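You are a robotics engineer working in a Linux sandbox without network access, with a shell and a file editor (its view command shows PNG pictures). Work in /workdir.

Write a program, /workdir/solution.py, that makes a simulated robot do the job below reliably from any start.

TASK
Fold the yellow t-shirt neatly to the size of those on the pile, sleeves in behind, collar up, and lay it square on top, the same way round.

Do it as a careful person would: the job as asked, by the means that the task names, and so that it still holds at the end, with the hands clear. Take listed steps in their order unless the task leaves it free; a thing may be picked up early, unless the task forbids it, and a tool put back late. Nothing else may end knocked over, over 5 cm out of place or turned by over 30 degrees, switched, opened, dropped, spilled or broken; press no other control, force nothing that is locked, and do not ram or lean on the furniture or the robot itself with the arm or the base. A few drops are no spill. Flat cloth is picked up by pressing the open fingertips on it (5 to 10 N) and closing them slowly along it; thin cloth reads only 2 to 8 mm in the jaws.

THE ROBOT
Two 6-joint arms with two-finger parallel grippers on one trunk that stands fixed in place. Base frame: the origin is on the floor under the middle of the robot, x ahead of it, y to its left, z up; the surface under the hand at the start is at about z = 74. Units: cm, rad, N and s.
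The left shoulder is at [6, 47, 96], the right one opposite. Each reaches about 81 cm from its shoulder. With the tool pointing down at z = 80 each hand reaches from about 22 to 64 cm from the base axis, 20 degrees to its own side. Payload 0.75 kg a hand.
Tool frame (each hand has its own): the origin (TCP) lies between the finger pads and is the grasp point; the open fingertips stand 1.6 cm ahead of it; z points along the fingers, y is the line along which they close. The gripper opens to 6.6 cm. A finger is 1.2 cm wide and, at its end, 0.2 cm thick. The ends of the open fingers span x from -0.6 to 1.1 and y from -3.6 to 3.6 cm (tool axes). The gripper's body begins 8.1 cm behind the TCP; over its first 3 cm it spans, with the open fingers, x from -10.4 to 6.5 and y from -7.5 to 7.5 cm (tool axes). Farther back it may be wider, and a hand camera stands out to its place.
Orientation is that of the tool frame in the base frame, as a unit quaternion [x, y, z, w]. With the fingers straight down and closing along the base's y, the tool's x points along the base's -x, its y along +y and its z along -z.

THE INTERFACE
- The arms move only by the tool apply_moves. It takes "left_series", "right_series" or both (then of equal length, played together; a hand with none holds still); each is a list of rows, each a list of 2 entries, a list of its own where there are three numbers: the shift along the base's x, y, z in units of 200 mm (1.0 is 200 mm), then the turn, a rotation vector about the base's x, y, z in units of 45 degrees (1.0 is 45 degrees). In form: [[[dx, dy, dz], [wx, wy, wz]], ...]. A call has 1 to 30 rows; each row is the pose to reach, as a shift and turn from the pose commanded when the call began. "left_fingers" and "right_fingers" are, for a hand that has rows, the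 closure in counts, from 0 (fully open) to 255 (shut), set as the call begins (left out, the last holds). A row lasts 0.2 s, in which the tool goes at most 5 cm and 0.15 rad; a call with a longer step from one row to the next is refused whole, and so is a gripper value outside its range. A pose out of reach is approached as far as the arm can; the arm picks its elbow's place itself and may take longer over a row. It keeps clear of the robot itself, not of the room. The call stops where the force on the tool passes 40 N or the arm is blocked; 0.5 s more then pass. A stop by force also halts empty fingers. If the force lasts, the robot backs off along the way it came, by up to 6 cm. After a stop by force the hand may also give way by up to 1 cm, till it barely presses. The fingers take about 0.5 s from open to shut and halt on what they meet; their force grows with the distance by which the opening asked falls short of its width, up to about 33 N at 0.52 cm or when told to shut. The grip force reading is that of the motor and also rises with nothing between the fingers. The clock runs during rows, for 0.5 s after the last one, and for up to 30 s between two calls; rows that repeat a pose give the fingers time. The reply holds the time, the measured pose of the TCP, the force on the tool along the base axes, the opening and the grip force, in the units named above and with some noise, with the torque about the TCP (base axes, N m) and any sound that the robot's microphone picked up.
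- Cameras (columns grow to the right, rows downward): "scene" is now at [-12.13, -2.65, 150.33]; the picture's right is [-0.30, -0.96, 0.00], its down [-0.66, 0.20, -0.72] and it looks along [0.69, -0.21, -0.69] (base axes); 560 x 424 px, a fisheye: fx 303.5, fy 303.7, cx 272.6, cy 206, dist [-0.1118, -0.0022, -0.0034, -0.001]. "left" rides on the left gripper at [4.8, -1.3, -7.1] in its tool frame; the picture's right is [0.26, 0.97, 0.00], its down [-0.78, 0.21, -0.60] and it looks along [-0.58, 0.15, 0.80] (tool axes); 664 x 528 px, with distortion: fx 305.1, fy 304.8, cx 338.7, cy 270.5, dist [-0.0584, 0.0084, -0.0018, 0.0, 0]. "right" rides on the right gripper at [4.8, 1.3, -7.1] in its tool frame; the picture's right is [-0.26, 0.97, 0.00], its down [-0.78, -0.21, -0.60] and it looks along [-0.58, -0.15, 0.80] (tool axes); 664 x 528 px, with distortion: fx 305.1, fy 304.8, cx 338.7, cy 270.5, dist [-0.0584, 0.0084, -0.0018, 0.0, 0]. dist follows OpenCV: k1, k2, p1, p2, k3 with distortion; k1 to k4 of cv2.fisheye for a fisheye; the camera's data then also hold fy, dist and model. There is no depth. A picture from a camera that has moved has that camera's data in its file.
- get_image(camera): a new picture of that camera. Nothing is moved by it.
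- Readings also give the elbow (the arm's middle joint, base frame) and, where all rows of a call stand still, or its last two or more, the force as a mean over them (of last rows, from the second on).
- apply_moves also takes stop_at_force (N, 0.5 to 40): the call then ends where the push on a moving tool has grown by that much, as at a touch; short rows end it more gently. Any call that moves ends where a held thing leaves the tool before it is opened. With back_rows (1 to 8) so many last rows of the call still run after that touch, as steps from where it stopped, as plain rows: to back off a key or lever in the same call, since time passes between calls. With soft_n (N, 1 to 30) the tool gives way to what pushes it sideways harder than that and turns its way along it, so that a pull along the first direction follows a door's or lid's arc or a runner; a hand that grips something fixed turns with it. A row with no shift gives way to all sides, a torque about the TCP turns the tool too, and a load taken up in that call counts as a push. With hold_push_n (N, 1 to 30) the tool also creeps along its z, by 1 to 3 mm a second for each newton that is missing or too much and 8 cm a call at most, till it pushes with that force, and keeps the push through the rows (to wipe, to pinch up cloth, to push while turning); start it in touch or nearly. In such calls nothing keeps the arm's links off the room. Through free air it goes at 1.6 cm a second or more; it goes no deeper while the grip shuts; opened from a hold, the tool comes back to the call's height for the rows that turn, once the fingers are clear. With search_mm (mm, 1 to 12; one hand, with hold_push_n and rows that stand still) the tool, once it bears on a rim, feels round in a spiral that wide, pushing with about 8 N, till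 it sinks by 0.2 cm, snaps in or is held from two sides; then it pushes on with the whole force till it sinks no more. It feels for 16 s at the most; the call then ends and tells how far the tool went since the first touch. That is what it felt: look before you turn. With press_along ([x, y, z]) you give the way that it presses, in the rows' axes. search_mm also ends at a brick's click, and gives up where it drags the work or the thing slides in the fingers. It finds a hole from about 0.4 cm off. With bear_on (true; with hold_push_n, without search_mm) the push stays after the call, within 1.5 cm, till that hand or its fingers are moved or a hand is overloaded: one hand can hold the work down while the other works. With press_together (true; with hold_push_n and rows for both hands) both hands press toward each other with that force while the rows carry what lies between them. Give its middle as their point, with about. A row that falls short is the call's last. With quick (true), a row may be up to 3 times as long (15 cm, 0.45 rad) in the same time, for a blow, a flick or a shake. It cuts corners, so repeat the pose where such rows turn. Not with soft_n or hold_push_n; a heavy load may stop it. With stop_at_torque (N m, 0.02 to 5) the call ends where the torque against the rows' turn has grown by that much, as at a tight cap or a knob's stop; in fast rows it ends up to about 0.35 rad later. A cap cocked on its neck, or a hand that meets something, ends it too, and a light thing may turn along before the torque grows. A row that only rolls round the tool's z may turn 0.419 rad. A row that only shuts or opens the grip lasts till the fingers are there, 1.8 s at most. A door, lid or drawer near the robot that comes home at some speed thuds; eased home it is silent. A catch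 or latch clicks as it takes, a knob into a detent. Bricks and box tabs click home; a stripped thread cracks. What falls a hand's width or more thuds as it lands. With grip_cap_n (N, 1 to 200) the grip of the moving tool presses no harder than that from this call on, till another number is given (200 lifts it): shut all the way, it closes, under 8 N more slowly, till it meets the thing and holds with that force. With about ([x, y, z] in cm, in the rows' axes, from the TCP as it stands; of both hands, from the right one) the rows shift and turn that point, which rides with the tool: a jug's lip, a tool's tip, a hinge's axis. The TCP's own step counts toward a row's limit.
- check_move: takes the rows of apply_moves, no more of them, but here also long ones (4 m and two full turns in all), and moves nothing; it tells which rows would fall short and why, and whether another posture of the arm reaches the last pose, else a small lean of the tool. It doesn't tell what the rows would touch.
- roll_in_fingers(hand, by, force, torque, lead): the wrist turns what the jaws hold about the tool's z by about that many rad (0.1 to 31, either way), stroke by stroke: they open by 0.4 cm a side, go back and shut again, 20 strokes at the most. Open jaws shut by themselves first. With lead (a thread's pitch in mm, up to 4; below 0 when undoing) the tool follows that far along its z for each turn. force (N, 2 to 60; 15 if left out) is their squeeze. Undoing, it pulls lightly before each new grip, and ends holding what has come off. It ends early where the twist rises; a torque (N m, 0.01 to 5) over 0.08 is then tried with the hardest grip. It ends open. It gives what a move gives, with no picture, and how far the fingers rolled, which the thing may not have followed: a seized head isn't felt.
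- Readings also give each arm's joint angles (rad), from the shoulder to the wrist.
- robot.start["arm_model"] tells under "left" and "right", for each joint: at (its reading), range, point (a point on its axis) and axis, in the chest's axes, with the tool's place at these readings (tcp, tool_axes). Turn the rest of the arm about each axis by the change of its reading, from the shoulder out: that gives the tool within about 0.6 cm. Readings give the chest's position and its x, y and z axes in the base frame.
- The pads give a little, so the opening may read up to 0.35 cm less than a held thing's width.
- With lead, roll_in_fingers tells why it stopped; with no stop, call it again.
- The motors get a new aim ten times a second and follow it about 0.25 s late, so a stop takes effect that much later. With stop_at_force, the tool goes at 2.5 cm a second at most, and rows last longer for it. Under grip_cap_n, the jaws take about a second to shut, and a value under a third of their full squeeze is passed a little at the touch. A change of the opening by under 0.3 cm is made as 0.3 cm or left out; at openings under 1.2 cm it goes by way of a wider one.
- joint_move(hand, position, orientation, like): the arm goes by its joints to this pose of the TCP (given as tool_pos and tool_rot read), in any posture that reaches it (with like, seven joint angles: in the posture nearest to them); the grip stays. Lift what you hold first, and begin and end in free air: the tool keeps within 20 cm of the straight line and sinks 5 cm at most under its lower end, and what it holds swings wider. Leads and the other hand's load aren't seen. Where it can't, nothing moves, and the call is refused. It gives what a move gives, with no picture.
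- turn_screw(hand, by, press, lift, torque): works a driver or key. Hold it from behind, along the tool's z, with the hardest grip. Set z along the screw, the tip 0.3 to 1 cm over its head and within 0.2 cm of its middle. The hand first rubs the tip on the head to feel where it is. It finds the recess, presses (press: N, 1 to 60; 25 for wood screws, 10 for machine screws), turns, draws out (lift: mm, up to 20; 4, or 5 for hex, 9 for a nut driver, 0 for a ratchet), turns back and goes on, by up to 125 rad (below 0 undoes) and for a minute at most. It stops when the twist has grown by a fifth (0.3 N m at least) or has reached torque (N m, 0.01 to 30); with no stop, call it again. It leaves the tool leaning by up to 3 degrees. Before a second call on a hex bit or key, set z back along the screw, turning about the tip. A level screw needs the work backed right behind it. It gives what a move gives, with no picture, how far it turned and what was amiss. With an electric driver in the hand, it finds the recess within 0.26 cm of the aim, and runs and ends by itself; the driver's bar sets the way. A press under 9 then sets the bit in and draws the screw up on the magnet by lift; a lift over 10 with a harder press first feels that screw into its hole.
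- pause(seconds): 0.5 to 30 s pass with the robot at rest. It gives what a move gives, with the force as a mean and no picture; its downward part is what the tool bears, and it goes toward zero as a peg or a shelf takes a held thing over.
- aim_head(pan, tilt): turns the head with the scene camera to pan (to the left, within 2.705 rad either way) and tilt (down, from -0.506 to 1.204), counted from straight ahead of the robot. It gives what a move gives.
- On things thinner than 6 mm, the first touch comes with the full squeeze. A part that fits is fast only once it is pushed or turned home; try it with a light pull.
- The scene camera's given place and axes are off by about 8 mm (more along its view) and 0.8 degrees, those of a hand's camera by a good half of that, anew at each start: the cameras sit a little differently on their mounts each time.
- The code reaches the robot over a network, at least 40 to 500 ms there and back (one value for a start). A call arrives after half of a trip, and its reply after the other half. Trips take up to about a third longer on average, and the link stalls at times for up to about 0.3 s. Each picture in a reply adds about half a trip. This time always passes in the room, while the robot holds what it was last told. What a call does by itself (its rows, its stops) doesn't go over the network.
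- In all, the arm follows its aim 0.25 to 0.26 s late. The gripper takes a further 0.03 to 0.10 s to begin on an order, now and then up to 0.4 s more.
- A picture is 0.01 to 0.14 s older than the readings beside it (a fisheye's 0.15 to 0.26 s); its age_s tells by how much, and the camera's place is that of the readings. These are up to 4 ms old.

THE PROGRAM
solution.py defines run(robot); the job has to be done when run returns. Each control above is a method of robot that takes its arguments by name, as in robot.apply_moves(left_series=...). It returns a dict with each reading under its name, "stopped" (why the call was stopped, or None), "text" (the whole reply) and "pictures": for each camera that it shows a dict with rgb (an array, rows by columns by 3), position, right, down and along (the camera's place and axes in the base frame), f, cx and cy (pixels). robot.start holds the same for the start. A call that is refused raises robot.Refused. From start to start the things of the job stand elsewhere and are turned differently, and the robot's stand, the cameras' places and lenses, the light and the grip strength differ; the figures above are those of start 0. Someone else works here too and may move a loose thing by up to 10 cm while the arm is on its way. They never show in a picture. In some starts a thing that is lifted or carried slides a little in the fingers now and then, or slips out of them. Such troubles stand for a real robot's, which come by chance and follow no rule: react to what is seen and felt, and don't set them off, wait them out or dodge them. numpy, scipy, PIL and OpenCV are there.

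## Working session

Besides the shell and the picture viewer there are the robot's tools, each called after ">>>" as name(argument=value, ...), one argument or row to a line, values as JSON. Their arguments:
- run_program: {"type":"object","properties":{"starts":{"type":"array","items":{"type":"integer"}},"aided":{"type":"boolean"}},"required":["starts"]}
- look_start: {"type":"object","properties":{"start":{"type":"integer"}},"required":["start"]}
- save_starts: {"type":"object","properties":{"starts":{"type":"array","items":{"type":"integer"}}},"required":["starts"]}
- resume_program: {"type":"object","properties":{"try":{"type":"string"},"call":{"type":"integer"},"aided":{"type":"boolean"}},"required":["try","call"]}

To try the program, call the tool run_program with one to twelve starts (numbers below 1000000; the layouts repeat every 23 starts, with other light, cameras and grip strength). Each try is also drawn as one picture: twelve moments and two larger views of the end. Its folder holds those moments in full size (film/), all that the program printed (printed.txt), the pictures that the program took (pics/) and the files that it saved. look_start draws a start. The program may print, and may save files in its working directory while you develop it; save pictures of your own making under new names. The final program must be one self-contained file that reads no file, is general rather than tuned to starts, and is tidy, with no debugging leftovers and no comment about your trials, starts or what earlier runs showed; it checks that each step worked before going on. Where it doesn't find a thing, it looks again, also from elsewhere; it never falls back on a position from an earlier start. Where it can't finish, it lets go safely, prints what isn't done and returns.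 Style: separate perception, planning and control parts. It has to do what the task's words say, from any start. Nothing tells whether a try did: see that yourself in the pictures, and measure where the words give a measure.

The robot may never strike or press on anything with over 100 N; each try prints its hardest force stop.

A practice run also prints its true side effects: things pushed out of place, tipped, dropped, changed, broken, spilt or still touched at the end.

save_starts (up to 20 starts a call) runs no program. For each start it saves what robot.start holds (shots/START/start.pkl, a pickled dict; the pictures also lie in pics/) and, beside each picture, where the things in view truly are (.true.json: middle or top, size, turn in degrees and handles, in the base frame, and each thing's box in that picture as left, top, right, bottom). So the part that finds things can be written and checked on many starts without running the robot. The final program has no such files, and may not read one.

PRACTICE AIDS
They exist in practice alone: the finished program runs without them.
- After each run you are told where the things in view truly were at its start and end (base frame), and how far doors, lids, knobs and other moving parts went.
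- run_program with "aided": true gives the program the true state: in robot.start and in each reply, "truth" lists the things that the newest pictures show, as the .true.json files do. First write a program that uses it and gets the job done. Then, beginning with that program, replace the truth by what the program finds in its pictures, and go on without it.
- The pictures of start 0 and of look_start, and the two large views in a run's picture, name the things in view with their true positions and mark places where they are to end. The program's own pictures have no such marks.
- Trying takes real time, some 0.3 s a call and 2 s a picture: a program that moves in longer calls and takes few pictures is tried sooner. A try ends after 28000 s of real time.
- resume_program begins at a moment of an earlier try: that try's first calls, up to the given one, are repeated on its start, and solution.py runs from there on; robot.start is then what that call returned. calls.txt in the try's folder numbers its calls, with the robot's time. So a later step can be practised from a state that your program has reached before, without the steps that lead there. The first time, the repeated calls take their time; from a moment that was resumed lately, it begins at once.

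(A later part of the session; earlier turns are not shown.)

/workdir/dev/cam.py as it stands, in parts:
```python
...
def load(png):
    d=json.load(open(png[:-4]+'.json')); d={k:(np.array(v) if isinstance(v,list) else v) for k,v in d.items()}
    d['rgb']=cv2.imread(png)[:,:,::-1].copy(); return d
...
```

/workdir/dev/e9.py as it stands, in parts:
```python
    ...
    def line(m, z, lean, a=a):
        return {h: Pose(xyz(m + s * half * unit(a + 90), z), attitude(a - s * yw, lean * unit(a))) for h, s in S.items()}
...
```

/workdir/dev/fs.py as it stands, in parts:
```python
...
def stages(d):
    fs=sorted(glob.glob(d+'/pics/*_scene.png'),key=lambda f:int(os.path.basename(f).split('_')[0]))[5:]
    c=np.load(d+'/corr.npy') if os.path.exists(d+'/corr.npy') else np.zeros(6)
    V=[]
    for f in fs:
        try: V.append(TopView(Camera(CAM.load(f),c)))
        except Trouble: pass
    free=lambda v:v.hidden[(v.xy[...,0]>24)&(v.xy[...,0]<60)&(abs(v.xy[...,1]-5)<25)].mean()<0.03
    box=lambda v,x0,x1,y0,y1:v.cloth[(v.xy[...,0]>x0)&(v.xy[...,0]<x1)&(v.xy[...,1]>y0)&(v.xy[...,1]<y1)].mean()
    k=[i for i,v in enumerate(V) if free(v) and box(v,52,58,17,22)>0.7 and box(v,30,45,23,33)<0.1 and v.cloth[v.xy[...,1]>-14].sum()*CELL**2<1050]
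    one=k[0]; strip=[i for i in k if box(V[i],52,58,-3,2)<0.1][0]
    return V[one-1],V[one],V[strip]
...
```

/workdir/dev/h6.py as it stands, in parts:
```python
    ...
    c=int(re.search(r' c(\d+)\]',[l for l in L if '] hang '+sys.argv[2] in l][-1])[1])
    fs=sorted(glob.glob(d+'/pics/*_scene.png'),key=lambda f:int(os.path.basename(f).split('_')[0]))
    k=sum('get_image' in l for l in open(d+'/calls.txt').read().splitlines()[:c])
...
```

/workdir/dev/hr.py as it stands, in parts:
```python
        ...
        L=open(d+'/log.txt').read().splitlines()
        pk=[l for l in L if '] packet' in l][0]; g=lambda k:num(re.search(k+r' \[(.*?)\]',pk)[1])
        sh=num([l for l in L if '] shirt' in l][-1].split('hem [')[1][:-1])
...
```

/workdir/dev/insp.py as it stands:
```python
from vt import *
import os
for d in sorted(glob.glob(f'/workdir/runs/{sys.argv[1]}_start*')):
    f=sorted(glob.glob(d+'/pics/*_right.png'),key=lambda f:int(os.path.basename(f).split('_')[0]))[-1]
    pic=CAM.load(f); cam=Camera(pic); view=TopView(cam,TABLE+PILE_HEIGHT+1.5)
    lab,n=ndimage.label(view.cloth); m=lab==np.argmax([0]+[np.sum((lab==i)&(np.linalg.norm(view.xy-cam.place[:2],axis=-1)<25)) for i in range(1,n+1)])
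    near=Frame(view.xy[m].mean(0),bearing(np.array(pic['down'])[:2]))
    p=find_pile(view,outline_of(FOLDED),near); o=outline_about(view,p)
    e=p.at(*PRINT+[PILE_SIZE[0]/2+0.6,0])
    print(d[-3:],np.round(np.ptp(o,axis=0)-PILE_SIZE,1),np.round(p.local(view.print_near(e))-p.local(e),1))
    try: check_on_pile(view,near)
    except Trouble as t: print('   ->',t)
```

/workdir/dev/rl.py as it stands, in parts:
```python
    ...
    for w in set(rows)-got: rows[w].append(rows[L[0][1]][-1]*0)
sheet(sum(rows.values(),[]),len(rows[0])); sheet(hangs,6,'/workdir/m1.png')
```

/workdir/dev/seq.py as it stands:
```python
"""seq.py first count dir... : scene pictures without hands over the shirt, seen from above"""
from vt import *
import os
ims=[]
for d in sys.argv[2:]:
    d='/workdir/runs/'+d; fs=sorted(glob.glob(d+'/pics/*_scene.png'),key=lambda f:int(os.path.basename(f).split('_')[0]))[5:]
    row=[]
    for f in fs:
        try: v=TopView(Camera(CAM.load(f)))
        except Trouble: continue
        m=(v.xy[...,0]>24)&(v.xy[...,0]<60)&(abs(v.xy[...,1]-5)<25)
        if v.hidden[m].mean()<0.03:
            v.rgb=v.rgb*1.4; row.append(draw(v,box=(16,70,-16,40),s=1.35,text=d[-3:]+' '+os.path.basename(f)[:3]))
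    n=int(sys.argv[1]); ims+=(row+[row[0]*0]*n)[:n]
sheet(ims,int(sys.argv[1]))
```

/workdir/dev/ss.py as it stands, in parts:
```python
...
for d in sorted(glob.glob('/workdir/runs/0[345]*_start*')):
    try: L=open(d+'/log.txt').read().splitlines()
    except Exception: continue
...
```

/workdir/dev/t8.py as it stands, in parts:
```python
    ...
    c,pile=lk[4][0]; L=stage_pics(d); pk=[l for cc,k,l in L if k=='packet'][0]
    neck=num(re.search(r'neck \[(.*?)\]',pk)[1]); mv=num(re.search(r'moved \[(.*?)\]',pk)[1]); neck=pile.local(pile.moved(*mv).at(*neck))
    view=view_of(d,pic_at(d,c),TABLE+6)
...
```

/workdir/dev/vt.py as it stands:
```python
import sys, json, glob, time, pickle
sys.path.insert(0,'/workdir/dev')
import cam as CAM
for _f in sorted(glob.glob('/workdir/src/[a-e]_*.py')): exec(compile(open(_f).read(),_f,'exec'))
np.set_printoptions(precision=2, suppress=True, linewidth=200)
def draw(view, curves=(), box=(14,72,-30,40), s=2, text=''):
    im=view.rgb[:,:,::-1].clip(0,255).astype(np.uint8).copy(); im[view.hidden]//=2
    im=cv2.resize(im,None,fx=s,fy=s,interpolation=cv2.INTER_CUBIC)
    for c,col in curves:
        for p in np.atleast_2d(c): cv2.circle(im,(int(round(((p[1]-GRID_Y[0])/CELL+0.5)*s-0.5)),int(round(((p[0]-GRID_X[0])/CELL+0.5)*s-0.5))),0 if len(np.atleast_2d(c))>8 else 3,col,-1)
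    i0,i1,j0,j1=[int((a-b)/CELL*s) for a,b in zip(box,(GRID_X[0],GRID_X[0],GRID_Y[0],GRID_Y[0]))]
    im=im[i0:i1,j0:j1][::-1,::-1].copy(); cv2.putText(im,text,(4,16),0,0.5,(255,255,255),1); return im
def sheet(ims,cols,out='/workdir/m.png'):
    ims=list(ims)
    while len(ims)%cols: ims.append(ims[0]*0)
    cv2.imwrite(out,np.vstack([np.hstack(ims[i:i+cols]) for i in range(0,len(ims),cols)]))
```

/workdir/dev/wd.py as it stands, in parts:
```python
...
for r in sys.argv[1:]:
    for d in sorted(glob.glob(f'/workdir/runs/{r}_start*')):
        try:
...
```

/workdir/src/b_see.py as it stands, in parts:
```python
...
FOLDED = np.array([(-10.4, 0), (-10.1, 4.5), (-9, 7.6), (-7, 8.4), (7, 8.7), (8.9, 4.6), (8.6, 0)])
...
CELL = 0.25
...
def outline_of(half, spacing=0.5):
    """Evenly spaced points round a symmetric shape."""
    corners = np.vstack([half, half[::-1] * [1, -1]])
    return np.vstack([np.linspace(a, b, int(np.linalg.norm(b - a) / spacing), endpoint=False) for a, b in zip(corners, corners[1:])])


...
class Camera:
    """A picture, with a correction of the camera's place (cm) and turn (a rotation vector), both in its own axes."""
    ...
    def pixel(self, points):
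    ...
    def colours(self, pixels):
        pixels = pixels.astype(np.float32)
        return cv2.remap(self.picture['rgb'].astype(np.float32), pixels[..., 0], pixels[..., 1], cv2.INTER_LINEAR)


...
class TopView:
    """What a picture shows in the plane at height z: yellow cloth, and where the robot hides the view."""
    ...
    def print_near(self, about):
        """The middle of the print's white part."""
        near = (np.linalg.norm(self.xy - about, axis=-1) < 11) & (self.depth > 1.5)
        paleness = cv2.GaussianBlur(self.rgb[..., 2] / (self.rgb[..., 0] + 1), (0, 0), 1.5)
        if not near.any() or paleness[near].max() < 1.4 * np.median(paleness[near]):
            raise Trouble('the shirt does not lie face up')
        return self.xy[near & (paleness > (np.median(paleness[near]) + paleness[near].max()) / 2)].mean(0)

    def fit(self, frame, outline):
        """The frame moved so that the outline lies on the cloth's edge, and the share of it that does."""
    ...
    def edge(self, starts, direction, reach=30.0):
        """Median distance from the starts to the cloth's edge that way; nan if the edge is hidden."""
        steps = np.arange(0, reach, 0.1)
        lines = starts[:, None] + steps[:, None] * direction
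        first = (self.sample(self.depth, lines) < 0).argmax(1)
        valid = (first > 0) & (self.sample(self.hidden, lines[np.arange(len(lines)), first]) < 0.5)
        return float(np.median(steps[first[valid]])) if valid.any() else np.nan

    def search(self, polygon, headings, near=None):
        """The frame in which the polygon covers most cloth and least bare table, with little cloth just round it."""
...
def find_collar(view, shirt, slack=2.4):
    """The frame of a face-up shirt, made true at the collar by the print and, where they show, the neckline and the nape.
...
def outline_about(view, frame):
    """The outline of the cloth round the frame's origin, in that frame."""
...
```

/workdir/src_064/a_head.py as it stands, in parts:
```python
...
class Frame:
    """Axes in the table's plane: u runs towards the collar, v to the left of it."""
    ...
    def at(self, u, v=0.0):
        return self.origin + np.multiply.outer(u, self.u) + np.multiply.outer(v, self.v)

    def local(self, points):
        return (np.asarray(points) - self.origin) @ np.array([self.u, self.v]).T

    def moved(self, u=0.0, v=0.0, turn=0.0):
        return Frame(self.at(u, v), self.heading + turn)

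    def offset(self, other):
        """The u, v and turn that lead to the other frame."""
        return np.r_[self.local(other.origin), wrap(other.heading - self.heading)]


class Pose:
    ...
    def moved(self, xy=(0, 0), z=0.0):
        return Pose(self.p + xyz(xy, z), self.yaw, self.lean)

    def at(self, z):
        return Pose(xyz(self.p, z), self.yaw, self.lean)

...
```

>>> run_program(
  starts=[563,564,565,566,567,568,569,570,571,572,573,574],
  aided=false,
)

```text
start 563: the program ran to its end; ended at 223 s after 132 calls; force stops 0; side effects: none; picture: runs/064_start563/film.png
truly, at the start (base frame, cm): yellow t-shirt middle [40.0, 14.1, 74.2], its own corners (two of the hem, then the upper outer ends) [[18.9, -0.1, 74.2], [20.1, 29.9, 74.3], [51.0, 36.7, 74.3], [49.2, -9.3, 74.3]], the middle of its top edge [58.0, 13.4, 74.2], 100% lying open; folded yellow t-shirt middle [31.2, -26.0, 77.0], turned -78.0 degrees; folded yellow t-shirt middle [31.9, -26.2, 75.0], turned -81.0 degrees
truly, at the end (base frame, cm): yellow t-shirt middle [32.4, -26.1, 79.3], its own corners (two of the hem, then the upper outer ends) [[36.5, -18.0, 79.4], [39.7, -29.8, 79.2], [38.1, -22.1, 79.2], [38.3, -23.3, 78.4]], the middle of its top edge [43.3, -23.9, 77.4], 32% lying open; folded yellow t-shirt middle [32.7, -25.7, 77.0], turned -73.0 degrees; folded yellow t-shirt middle [33.2, -25.1, 75.0], turned -76.0 degrees

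start 564: the program ran to its end; ended at 208 s after 123 calls; force stops 0; side effects: none; picture: runs/064_start564/film.png
truly, at the start (base frame, cm): yellow t-shirt middle [45.6, -11.0, 74.2], its own corners (two of the hem, then the upper outer ends) [[25.1, -26.1, 74.2], [25.1, 4.1, 74.3], [55.7, 12.0, 74.3], [55.7, -34.0, 74.3]], the middle of its top edge [63.6, -11.0, 74.2], 100% lying open; folded yellow t-shirt middle [35.1, -45.9, 77.0], turned -90.0 degrees; folded yellow t-shirt middle [35.7, -46.5, 75.0], turned -93.0 degrees
truly, at the end (base frame, cm): yellow t-shirt middle [35.4, -45.6, 79.5], its own corners (two of the hem, then the upper outer ends) [[41.4, -38.6, 78.6], [41.9, -50.8, 78.6], [42.2, -44.6, 78.2], [39.8, -44.9, 78.5]], the middle of its top edge [46.4, -44.9, 77.9], 32% lying open; folded yellow t-shirt middle [36.0, -45.7, 77.0], turned -90.0 degrees; folded yellow t-shirt middle [36.6, -44.4, 75.0], turned -88.0 degrees

start 565: the program ran to its end; ended at 209 s after 112 calls; force stops 0; side effects: none; picture: runs/064_start565/film.png
truly, at the start (base frame, cm): yellow t-shirt middle [40.6, 9.0, 74.2], its own corners (two of the hem, then the upper outer ends) [[20.1, -6.1, 74.2], [20.1, 24.1, 74.3], [50.7, 32.0, 74.3], [50.7, -14.0, 74.3]], the middle of its top edge [58.6, 9.0, 74.2], 100% lying open; folded yellow t-shirt middle [39.4, -27.5, 77.0], turned -100.0 degrees; folded yellow t-shirt middle [39.7, -28.3, 75.0], turned -103.0 degrees
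truly, at the end (base frame, cm): yellow t-shirt middle [37.7, -28.9, 79.3], its own corners (two of the hem, then the upper outer ends) [[45.0, -26.5, 78.7], [39.9, -37.7, 79.3], [45.7, -28.5, 78.8], [43.4, -31.7, 78.2]], the middle of its top edge [48.6, -31.6, 77.9], 33% lying open; folded yellow t-shirt middle [39.4, -28.4, 75.0], turned -103.0 degrees

start 566: the program ran to its end; ended at 244 s after 131 calls; force stops 0; side effects: none; picture: runs/064_start566/film.png
truly, at the start (base frame, cm): yellow t-shirt middle [43.6, 1.4, 74.2], its own corners (two of the hem, then the upper outer ends) [[23.4, -14.1, 74.2], [22.8, 16.0, 74.2], [53.2, 24.6, 74.3], [54.2, -21.4, 74.3]], the middle of its top edge [61.6, 1.8, 74.2], 100% lying open; folded yellow t-shirt middle [37.9, -38.7, 77.0], turned -100.0 degrees; folded yellow t-shirt middle [38.2, -39.5, 75.0], turned -103.0 degrees
truly, at the end (base frame, cm): yellow t-shirt middle [36.6, -38.7, 79.6], its own corners (two of the hem, then the upper outer ends) [[44.0, -37.6, 78.5], [43.0, -43.4, 78.5], [44.0, -37.8, 78.7], [39.7, -40.2, 79.0]], the middle of its top edge [46.9, -39.9, 78.2], 29% lying open; folded yellow t-shirt middle [37.7, -38.7, 77.0], turned -96.0 degrees; folded yellow t-shirt middle [38.4, -38.1, 75.0], turned -96.0 degrees

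start 567: the program ran to its end; ended at 225 s after 129 calls; force stops 0; side effects: none; picture: runs/064_start567/film.png
truly, at the start (base frame, cm): yellow t-shirt middle [40.6, -1.0, 74.2], its own corners (two of the hem, then the upper outer ends) [[20.1, -16.1, 74.2], [20.1, 14.1, 74.3], [50.7, 22.0, 74.3], [50.7, -24.0, 74.3]], the middle of its top edge [58.6, -1.0, 74.2], 100% lying open; folded yellow t-shirt middle [34.6, -37.1, 77.0], turned -109.0 degrees; folded yellow t-shirt middle [34.6, -38.0, 75.0], turned -111.0 degrees
truly, at the end (base frame, cm): yellow t-shirt middle [32.9, -37.0, 79.4], its own corners (two of the hem, then the upper outer ends) [[40.8, -32.7, 78.5], [37.0, -43.8, 78.8], [40.4, -35.7, 79.0], [37.1, -41.5, 78.5]], the middle of its top edge [43.7, -39.4, 78.0], 29% lying open; folded yellow t-shirt middle [33.7, -37.7, 77.0], turned -105.0 degrees; folded yellow t-shirt middle [34.6, -36.8, 75.0], turned -103.0 degrees

start 568: the program ran to its end; ended at 221 s after 131 calls; force stops 0; side effects: none; picture: runs/064_start568/film.png
truly, at the start (base frame, cm): yellow t-shirt middle [40.6, -1.0, 74.2], its own corners (two of the hem, then the upper outer ends) [[20.1, -16.1, 74.2], [20.1, 14.1, 74.3], [50.7, 22.0, 74.3], [50.7, -24.0, 74.3]], the middle of its top edge [58.6, -1.0, 74.2], 100% lying open; folded yellow t-shirt middle [37.6, -36.7, 77.0], turned -94.0 degrees; folded yellow t-shirt middle [38.1, -37.4, 75.0], turned -97.0 degrees
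truly, at the end (base frame, cm): yellow t-shirt middle [37.4, -37.1, 79.6], its own corners (two of the hem, then the upper outer ends) [[44.7, -32.5, 80.0], [43.6, -43.2, 78.5], [44.5, -34.7, 79.6], [42.4, -37.4, 78.6]], the middle of its top edge [48.0, -38.1, 78.0], 29% lying open; folded yellow t-shirt middle [37.9, -36.8, 77.0], turned -90.0 degrees; folded yellow t-shirt middle [38.6, -36.1, 75.0], turned -90.0 degrees

start 569: the program ran to its end; ended at 206 s after 120 calls; force stops 0; side effects: none; picture: runs/064_start569/film.png
truly, at the start (base frame, cm): yellow t-shirt middle [40.6, 4.0, 74.2], its own corners (two of the hem, then the upper outer ends) [[20.1, -11.1, 74.2], [20.1, 19.1, 74.3], [50.7, 27.0, 74.3], [50.7, -19.0, 74.3]], the middle of its top edge [58.6, 4.0, 74.2], 100% lying open; folded yellow t-shirt middle [31.8, -30.3, 77.0], turned -96.0 degrees; folded yellow t-shirt middle [32.2, -31.0, 75.0], turned -99.0 degrees
truly, at the end (base frame, cm): yellow t-shirt middle [30.9, -30.1, 79.4], its own corners (two of the hem, then the upper outer ends) [[37.7, -26.3, 78.5], [37.1, -34.8, 78.9], [38.5, -27.8, 79.2], [37.5, -29.8, 78.3]], the middle of its top edge [41.1, -32.3, 78.2], 30% lying open; folded yellow t-shirt middle [31.9, -29.9, 77.0], turned -92.0 degrees; folded yellow t-shirt middle [32.6, -28.9, 75.0], turned -91.0 degrees

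start 570: the program ran to its end; ended at 223 s after 130 calls; force stops 0; side effects: none; picture: runs/064_start570/film.png
truly, at the start (base frame, cm): yellow t-shirt middle [45.6, -6.0, 74.2], its own corners (two of the hem, then the upper outer ends) [[25.1, -21.1, 74.2], [25.1, 9.1, 74.3], [55.7, 17.0, 74.3], [55.7, -29.0, 74.3]], the middle of its top edge [63.6, -6.0, 74.2], 100% lying open; folded yellow t-shirt middle [42.5, -41.5, 77.0], turned -76.0 degrees; folded yellow t-shirt middle [43.2, -41.6, 75.0], turned -79.0 degrees
truly, at the end (base frame, cm): yellow t-shirt middle [41.1, -41.0, 79.6], its own corners (two of the hem, then the upper outer ends) [[44.8, -32.0, 78.2], [47.1, -42.9, 79.0], [45.1, -34.3, 80.9], [45.4, -42.8, 79.2]], the middle of its top edge [50.9, -38.9, 78.2], 27% lying open; folded yellow t-shirt middle [41.9, -41.1, 77.0], turned -74.0 degrees; folded yellow t-shirt middle [42.3, -39.9, 75.0], turned -75.0 degrees

start 571: the program ran to its end; ended at 223 s after 132 calls; force stops 0; side effects: none; picture: runs/064_start571/film.png
truly, at the start (base frame, cm): yellow t-shirt middle [46.6, -4.7, 74.2], its own corners (two of the hem, then the upper outer ends) [[25.0, -18.3, 74.2], [27.2, 11.8, 74.2], [58.3, 17.5, 74.3], [55.0, -28.4, 74.3]], the middle of its top edge [64.5, -6.1, 74.2], 100% lying open; folded yellow t-shirt middle [35.5, -45.0, 77.0], turned -96.0 degrees; folded yellow t-shirt middle [35.9, -45.7, 75.0], turned -99.0 degrees
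truly, at the end (base frame, cm): yellow t-shirt middle [33.5, -44.1, 79.3], its own corners (two of the hem, then the upper outer ends) [[40.3, -41.2, 78.6], [39.6, -50.5, 78.7], [39.8, -42.0, 79.5], [38.6, -46.9, 78.4]], the middle of its top edge [44.3, -44.1, 78.0], 30% lying open; folded yellow t-shirt middle [34.2, -44.4, 77.0], turned -94.0 degrees; folded yellow t-shirt middle [34.6, -43.4, 75.0], turned -93.0 degrees

start 572: the program ran to its end; ended at 292 s after 151 calls; force stops 0; side effects: none; picture: runs/064_start572/film.png
truly, at the start (base frame, cm): yellow t-shirt middle [45.6, -11.0, 74.2], its own corners (two of the hem, then the upper outer ends) [[25.1, -26.1, 74.2], [25.1, 4.1, 74.3], [55.7, 12.0, 74.3], [55.7, -34.0, 74.3]], the middle of its top edge [63.6, -11.0, 74.2], 100% lying open; folded yellow t-shirt middle [46.9, -47.7, 77.0], turned -92.0 degrees; folded yellow t-shirt middle [47.4, -48.4, 75.0], turned -94.0 degrees
truly, at the end (base frame, cm): yellow t-shirt middle [46.1, -47.9, 79.4], its own corners (two of the hem, then the upper outer ends) [[52.3, -43.2, 79.2], [52.3, -53.3, 78.8], [54.2, -47.1, 78.4], [50.7, -49.8, 78.4]], the middle of its top edge [56.5, -46.4, 78.2], 30% lying open; folded yellow t-shirt middle [47.0, -47.6, 77.0], turned -88.0 degrees; folded yellow t-shirt middle [47.5, -46.7, 75.0], turned -88.0 degrees

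start 573: the program ran to its end; ended at 187 s after 102 calls; force stops 0; side effects: none; picture: runs/064_start573/film.png
truly, at the start (base frame, cm): yellow t-shirt middle [45.6, 4.0, 74.2], its own corners (two of the hem, then the upper outer ends) [[25.1, -11.1, 74.2], [25.1, 19.1, 74.3], [55.7, 27.0, 74.3], [55.7, -19.0, 74.3]], the middle of its top edge [63.6, 4.0, 74.2], 100% lying open; folded yellow t-shirt middle [35.4, -27.4, 77.0], turned -100.0 degrees; folded yellow t-shirt middle [35.7, -28.2, 75.0], turned -103.0 degrees
truly, at the end (base frame, cm): yellow t-shirt middle [33.4, -29.3, 79.7], its own corners (two of the hem, then the upper outer ends) [[39.3, -24.2, 78.5], [38.9, -32.5, 78.9], [39.7, -27.7, 79.0], [39.7, -29.4, 78.2]], the middle of its top edge [43.9, -32.3, 78.2], 30% lying open; folded yellow t-shirt middle [34.9, -29.1, 77.0], turned -94.0 degrees; folded yellow t-shirt middle [35.5, -28.4, 75.0], turned -94.0 degrees

start 574: the program ran to its end; ended at 216 s after 125 calls; force stops 0; side effects: none; picture: runs/064_start574/film.png
truly, at the start (base frame, cm): yellow t-shirt middle [50.6, -11.0, 74.2], its own corners (two of the hem, then the upper outer ends) [[30.1, -26.1, 74.2], [30.1, 4.1, 74.3], [60.7, 12.0, 74.3], [60.7, -34.0, 74.3]], the middle of its top edge [68.6, -11.0, 74.2], 100% lying open; folded yellow t-shirt middle [49.2, -47.7, 77.0], turned -78.0 degrees; folded yellow t-shirt middle [49.9, -47.9, 75.0], turned -80.0 degrees
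truly, at the end (base frame, cm): yellow t-shirt middle [48.7, -47.4, 79.4], its own corners (two of the hem, then the upper outer ends) [[54.6, -43.2, 78.9], [56.3, -51.1, 78.6], [54.8, -42.9, 79.4], [55.2, -47.8, 78.5]], the middle of its top edge [58.9, -44.1, 77.9], 30% lying open; folded yellow t-shirt middle [49.0, -47.1, 77.0], turned -76.0 degrees; folded yellow t-shirt middle [49.4, -45.6, 75.0], turned -73.0 degrees
```

```bash
cd /workdir && python dev/fin.py 064; python dev/insp.py 064; for d in runs/064_*; do echo -n "${d: -3}: "; cat $d/printed.txt | tr '\n' ' '; echo; done
```

```text
563 [1.8 1.1] [-0.8 -0.7]
564 [2.  1.2] [-0.1  0.4]
565 [1.2 1.5] [-0.2  0.3]
566 [0.9 0.3] [-0.8 -0.4]
567 [1.5 0.5] [-0.6  0.4]
568 [1.5 0.8] [-0.3 -1. ]
569 [ 1.8 -0.1] [-0.6 -1.1]
570 [1.3 0. ] [-0.4 -0.6]
571 [0.1 0.3] [0.1 0.4]
572 [2.6 1.2] [0.1 0.1]
573 [0.8 0.8] [-0.1 -0.9]
574 [1.8 0.5] [-0.4  0.3]
563: 
564: 
565: 
566: 
567: 
568: 
569: 
570: 
571: 
572: 
573: 
574: 
```

View /workdir/m.png

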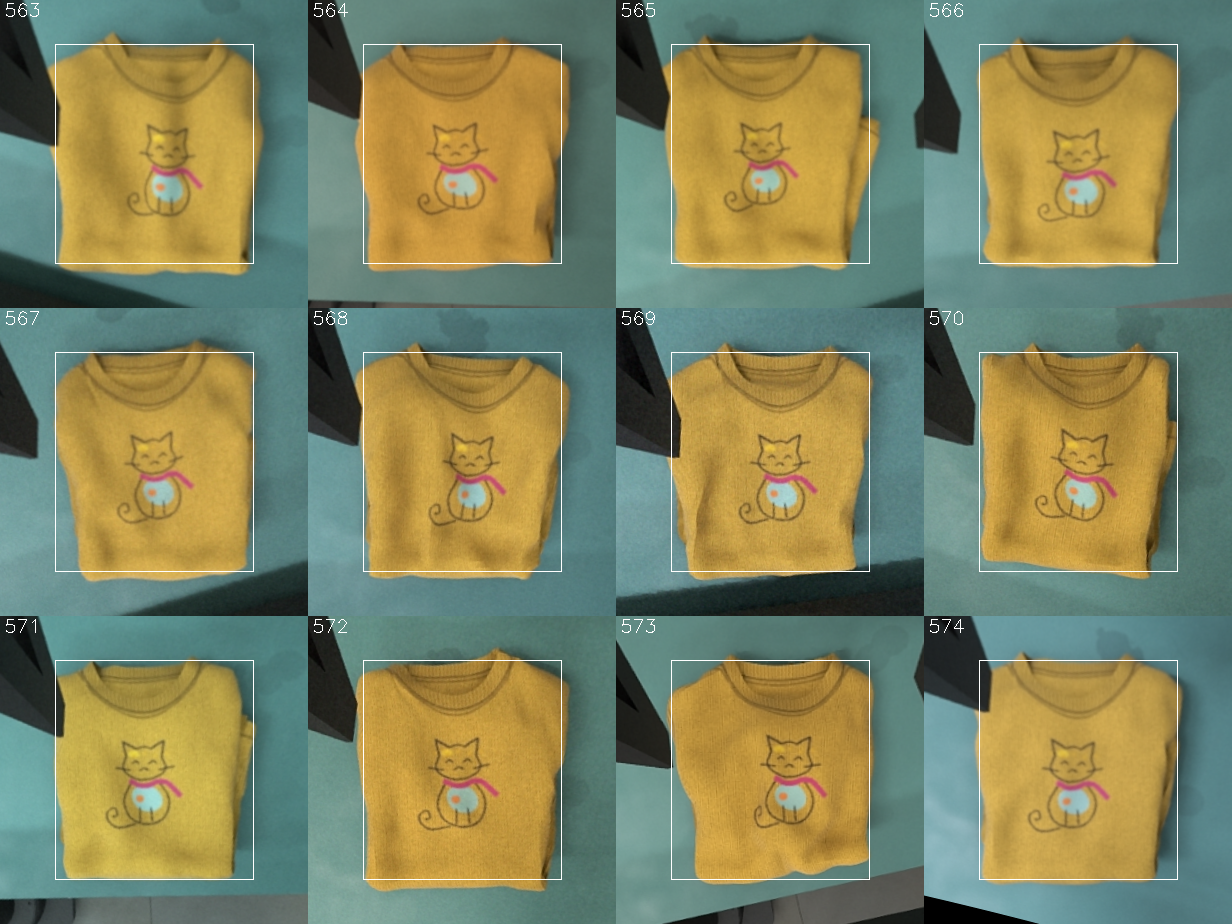

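```bash
cd /workdir && cat > dev/fin2.py <<'E'
from vt import *
import os
T={565:(39.1,-27.7,-100),571:(34.2,-44.4,-94),573:(34.9,-29.1,-94),572:(47.0,-47.6,-88)}
ims=[];S=16;R=14
for s,(x,y,yaw) in T.items():
    d=f'/workdir/runs/064_start{s}'
    f=sorted(glob.glob(d+'/pics/*_right.png'),key=lambda f:int(os.path.basename(f).split('_')[0]))[-1]
    cam=Camera(CAM.load(f)); view=TopView(cam,79.4)
    fr=Frame((x,y),yaw+90); o=outline_about(view,fr); c=(o.max(0)+o.min(0))/2; fr=fr.moved(*c)
    u,v=np.meshgrid(np.arange(R,-R,-1/S),np.arange(R,-R,-1/S),indexing='ij')
    im=cam.colours(cam.pixel(np.dstack([fr.at(u,v),np.full(u.shape,79.4)])))[:,:,::-1]
    im=np.clip(im*(210/np.percentile(im.max(-1),98)),0,255).astype(np.uint8).copy()
    g=lambda q:(int((R-q[1])*S),int((R-q[0])*S))
    cv2.rectangle(im,g((9.95,9)),g((-9.95,-9)),(255,255,255),1)
    for k in range(-13,14): cv2.line(im,g((13.9,k)),g((13.3,k)),(255,255,255),1)
    cv2.putText(im,str(s),(4,40),0,0.6,(255,255,255),1); ims.append(im); print(s,np.ptp(o,axis=0))
    if s in(565,571):
        for uu in np.arange(7,1,-0.5): print('  u',uu,'right edge',round(view.edge(fr.at(np.array([uu]),np.array([0.])),-fr.v),2),end=';')
        print()
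sheet(ims,4,'/workdir/m1.png')
E
python dev/fin2.py; python dev/seq.py 7 064_start572 && cp m.png m2.png; awk '{printf "%s:%s:%s ", $1,$2,substr($4,1,1)}' runs/064_start572/calls.txt | cut -c1-1500
```

```text
565 [21.67 19.64]
  u 7.0 right edge 8.6;  u 6.5 right edge 8.5;  u 6.0 right edge 8.5;  u 5.5 right edge 8.5;  u 5.0 right edge 8.5;  u 4.5 right edge 8.5;  u 4.0 right edge 8.4;  u 3.5 right edge 8.4;  u 3.0 right edge 8.6;  u 2.5 right edge 9.5;  u 2.0 right edge 9.8;  u 1.5 right edge 9.8;
571 [20.53 18.35]
  u 7.0 right edge 7.8;  u 6.5 right edge 7.9;  u 6.0 right edge 8.1;  u 5.5 right edge 8.1;  u 5.0 right edge 8.4;  u 4.5 right edge 8.9;  u 4.0 right edge 9.2;  u 3.5 right edge 9.2;  u 3.0 right edge 9.1;  u 2.5 right edge 9.0;  u 2.0 right edge 8.9;  u 1.5 right edge 8.9;
573 [21.1  19.71]
572 [22.05 19.51]
1:1.3:a 2:4.9:a 3:5.2:g 4:7.5:a 5:7.7:g 6:9.6:a 7:9.9:g 8:12.4:a 9:12.6:g 10:15.9:a 11:16.1:g 12:20.3:a 13:20.5:g 14:22.4:a 15:24.4:a 16:25.8:a 17:27.5:a 18:32.5:a 19:35.1:a 20:37.9:a 21:40.8:a 22:43.3:a 23:44.9:a 24:45.1:g 25:47.3:a 26:49.8:a 27:53.2:a 28:55.9:a 29:58.6:a 30:61.4:a 31:63.9:a 32:65.4:a 33:65.7:g 34:67.8:a 35:70.4:a 36:73.9:a 37:76.4:a 38:79.2:a 39:82.0:a 40:84.5:a 41:86.1:a 42:86.3:g 43:88.4:a 44:91.0:a 45:94.4:a 46:97.1:a 47:99.8:a 48:102.6:a 49:105.1:a 50:106.7:a 51:108.2:a 52:109.9:a 53:113.9:a 54:114.1:g 55:119.3:a 56:119.5:g 57:122.0:a 58:124.1:a 59:125.2:a 60:127.2:a 61:129.2:a 62:131.3:a 63:134.8:a 64:136.9:a 65:139.3:a 66:141.8:a 67:144.4:a 68:145.8:a 69:146.0:g 70:147.6:a 71:149.4:a 72:154.8:a 73:156.1:a 74:156.4:g 75:161.4:a 76:161.6:g 77:163.5:a 78:165.4:a 79:166.4:a 80:169.1:a 81:170.5:a 82:172.0:a 83:173.8:a 84:175.2:a 85:177.1:a 86:181.0:a 87:181.3:g 88:184.9:a 89:186.7:a 90:187.7:a 91:189.0:a 92:190.5:a 93:191.9:a 94:193.2:a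 95:194.7:a 96:196.0:a 97:197.8:a 98:199.9:a 99:200.2:g 100:203.6:a 101:205.3:a 102:206.3:a 103:207.4:a 104:208.8:a 105:210.1:a 106:211.5:a 107:213.2:a 108:215.4:a 109:215.6:g 110:219.6:a 111:219.9:g 112:224.7:a 113:224.9:g 114:226.8:a 115:228.7:a 116:229.8:a 117:232.4:a 118:234.5:a 119:237.0:a 120:238.4:a 121:240.6:a 122:242.9:a 123:244.4:a 124:246.0:a 125:251.4:a 126:253.0:a 127:253.2:g 128:257.1:a 129:258.9:a 130:259.8:a 131:261.0:a 132:262.4:a 133:263.8:a 134:265.1:a 135:266.5:a 136:267.9:a 137:269.6:a 138:272.0:a 139:27
```

View /workdir/m1.png

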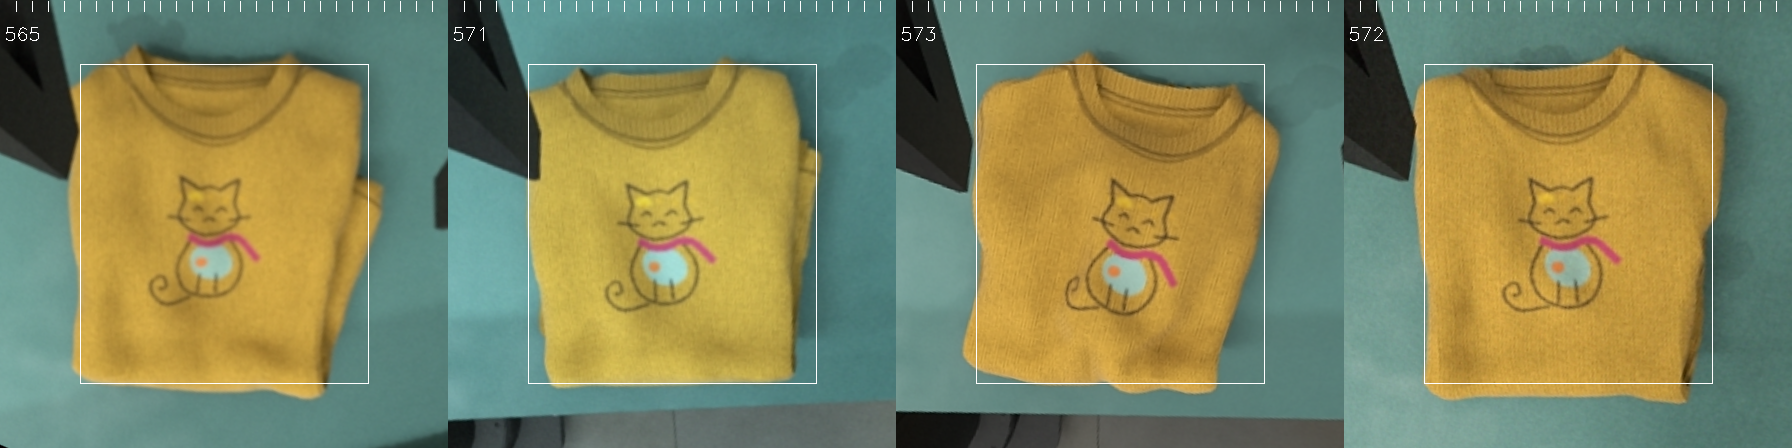

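View /workdir/m2.png

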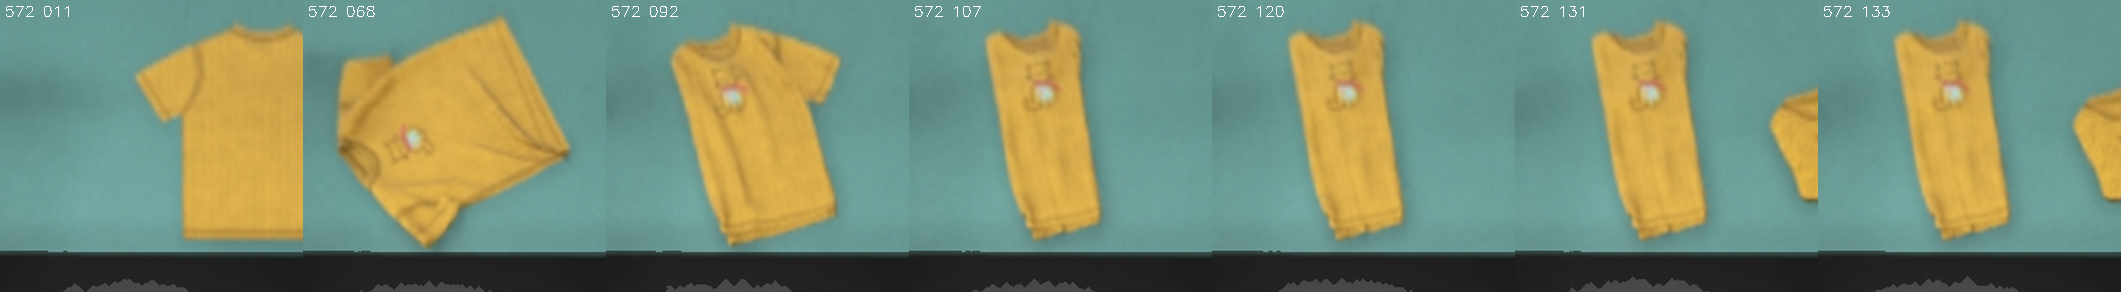

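View /workdir/runs/064_start573/film.png

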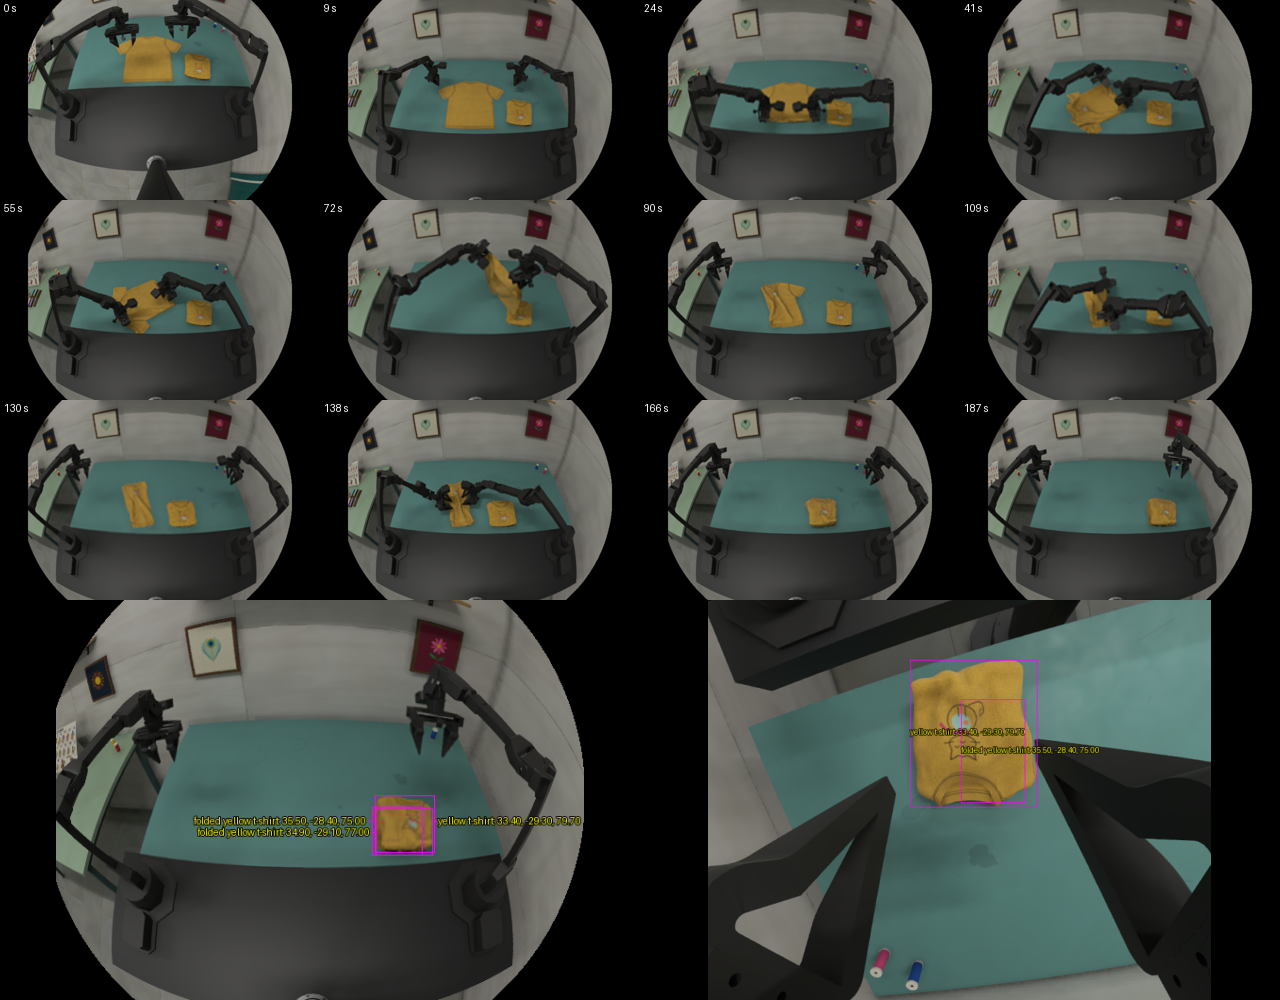

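```bash
cd /workdir && python dev/seq.py 6 064_start573 064_start565 064_start571 && cp m.png m2.png; awk '{printf "%s:%s:%s ", $1,$2,substr($4,1,1)}' runs/064_start573/calls.txt | cut -c1-1500
```

```text
1:1.3:a 2:4.8:a 3:5.0:g 4:7.2:a 5:7.4:g 6:9.2:a 7:9.3:g 8:11.8:a 9:12.0:g 10:15.3:a 11:15.4:g 12:19.2:a 13:19.4:g 14:21.2:a 15:23.1:a 16:24.4:a 17:26.1:a 18:30.4:a 19:32.9:a 20:35.6:a 21:38.3:a 22:41.0:a 23:42.5:a 24:42.7:g 25:44.3:a 26:46.0:a 27:49.9:a 28:50.1:g 29:54.6:a 30:54.8:g 31:57.1:a 32:59.0:a 33:60.0:a 34:61.9:a 35:64.0:a 36:66.3:a 37:69.5:a 38:71.8:a 39:74.1:a 40:76.6:a 41:79.1:a 42:80.6:a 43:80.8:g 44:81.8:a 45:83.5:a 46:88.8:a 47:90.1:a 48:90.3:g 49:95.2:a 50:95.4:g 51:97.2:a 52:99.1:a 53:100.0:a 54:103.0:a 55:104.5:a 56:106.0:a 57:107.7:a 58:109.1:a 59:110.8:a 60:115.0:a 61:115.1:g 62:118.4:a 63:120.1:a 64:121.0:a 65:122.1:a 66:123.4:a 67:124.7:a 68:126.0:a 69:127.7:a 70:129.8:a 71:129.9:g 72:133.1:a 73:133.3:g 74:138.1:a 75:138.3:g 76:140.1:a 77:142.0:a 78:143.2:a 79:145.5:a 80:147.4:a 81:149.9:a 82:151.2:a 83:153.5:a 84:155.6:a 85:157.0:a 86:158.6:a 87:163.9:a 88:165.4:a 89:165.6:g 90:169.4:a 91:171.1:a 92:172.0:a 93:173.1:a 94:174.4:a 95:175.7:a 96:176.9:a 97:178.2:a 98:179.9:a 99:182.4:a 100:182.6:g 101:186.4:a 102:186.6:g 
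```

View /workdir/m2.png

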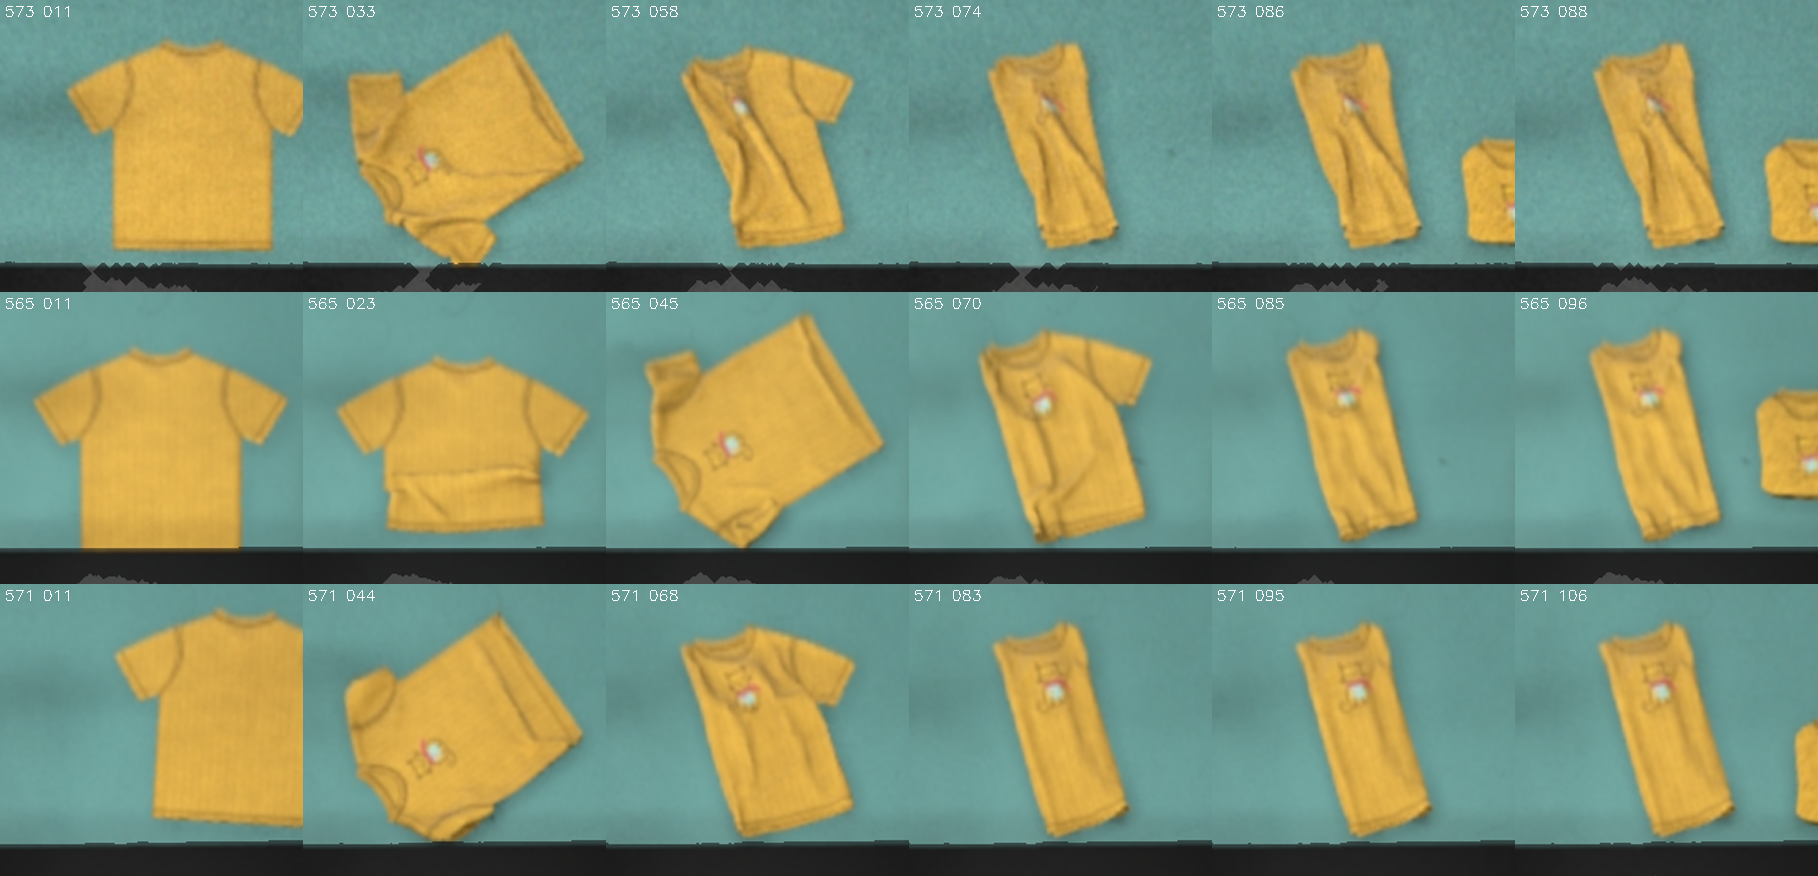

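```bash
cd /workdir && cat > dev/skew.py <<'E'
from vt import *
import os,re
ims=[]
for d in sorted(sum([glob.glob(f'/workdir/runs/{r}_start*') for r in sys.argv[1:]],[])):
    fs=sorted(glob.glob(d+'/pics/*_scene.png'),key=lambda f:int(os.path.basename(f).split('_')[0]))
    corr=np.load(d+'/corr.npy') if os.path.exists(d+'/corr.npy') else np.zeros(6)
    views=[]
    for f in fs[::-1][:9]:
        try: v=TopView(Camera(CAM.load(f),corr),77.45)
        except Trouble: continue
        strip=v.cloth[(v.xy[...,1]>2)&(v.xy[...,0]>20)].sum()*CELL**2; hid=v.hidden[(v.xy[...,0]>24)&(v.xy[...,0]<60)&(abs(v.xy[...,1]+5)<25)].mean()
        views.append((f,v,strip,hid))
    clear=[x for x in views if x[3]<0.03]
    k=[i for i,x in enumerate(clear) if x[2]>200][0]; before,after=clear[k],clear[k-1]
    m=before[1].cloth&(before[1].xy[...,1]<-5.5)&(before[1].xy[...,0]>19)
    best=None
    for h in (-15,5,25):
        p,s=before[1].fit(before[1].search(outline_of(FOLDED),h+np.arange(-9,10,6),before[1].xy[m].mean(0)),outline_of(FOLDED))
        if best is None or s>best[1]: best=(p,s)
    pile=best[0]
    view=TopView(after[1].camera,79.8); c=find_collar(view,pile.moved(10.5)); spot=pile.local(view.print_near(pile.at(-3.3)))
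    L,R=(view.edge(pile.at(np.linspace(4.5,7,5)),s*pile.v) for s in (1,-1))
    t=''
    if os.path.exists(d+'/log.txt'):
        t=[re.search(r'neck \[(.*?)\]',l)[1] for l in open(d+'/log.txt') if '] packet' in l][0]
    print(d[-12:-9],d[-3:],'collar',pile.offset(c),'seam v %.1f'%pile.local(c.at(-4))[1],'print',spot,'shoulders %.1f %.1f mid %.1f'%(L,-R,(L-R)/2),t)
E
python dev/skew.py 053 054 064; ls runs/055_start556/pics | grep png | tr '\n' ' '
```

```text
053 540 collar [11.   -0.68  6.  ] seam v -1.1 print [-2.48 -1.11] shoulders 9.0 -10.1 mid -0.6 10.1 -1.3
053 541 collar [9.54 1.49 6.  ] seam v 1.1 print [-2.06 -0.03] shoulders 9.6 -8.7 mid 0.5 9.9 1. 
053 542 collar [10.   1.4  2. ] seam v 1.3 print [-1.25 -0.31] shoulders 10.1 -8.4 mid 0.9 10.4  0.9
053 543 collar [9.5  0.56 3.  ] seam v 0.3 print [-1.87 -0.34] shoulders 10.1 -8.8 mid 0.7 9.6 0.5
053 544 collar [10.57  0.55  1.  ] seam v 0.5 print [-3.22  0.01] shoulders 9.8 -8.8 mid 0.5 9.1 0.7
053 545 collar [11.78 -0.92  7.  ] seam v -1.4 print [-1.4  -1.58] shoulders 10.0 -9.4 mid 0.3 10.4 -1. 
053 546 collar [9.66 0.32 2.  ] seam v 0.2 print [-2.32 -0.4 ] shoulders 10.9 -9.7 mid 0.6  9.9 -0.6
053 547 collar [10.37 -0.24  2.  ] seam v -0.4 print [-1.02 -0.94] shoulders 9.5 -9.2 mid 0.1 10.1 -0.7
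053 548 collar [11.53  1.41  0.  ] seam v 1.4 print [-1.85 -0.17] shoulders 10.1 -6.8 mid 1.7 9.9 1.5
053 549 collar [ 11.36  -1.39 -10.  ] seam v -0.7 print [-2.69 -0.59] shoulders 8.9 -10.2 mid -0.7  9.6 -0.3
053 550 collar [10.78 -0.77 -6.  ] seam v -0.4 print [-3.   -0.95] shoulders 9.7 -8.9 mid 0.4  9.5 -0.5
053 559 collar [11.38  0.75  8.  ] seam v 0.2 print [-2.09 -0.16] shoulders 10.4 -9.1 mid 0.7 10.4  0.5
106_scene.png 108_scene.png 110_scene.png 112_scene.png 114_scene.png 116_scene.png 118_scene.png 123_scene.png 126_scene.png 129_scene.png 136_scene.png 139_right.png 141_scene.png Traceback (most recent call last):
  File "/workdir/dev/skew.py", line 14, in <module>
    k=[i for i,x in enumerate(clear) if x[2]>200][0]; before,after=clear[k],clear[k-1]
      ~~~~~~~~~~~~~~~~~~~~~~~~~~~~~~~~~~~~~~~~~~~^^^
IndexError: list index out of range
```

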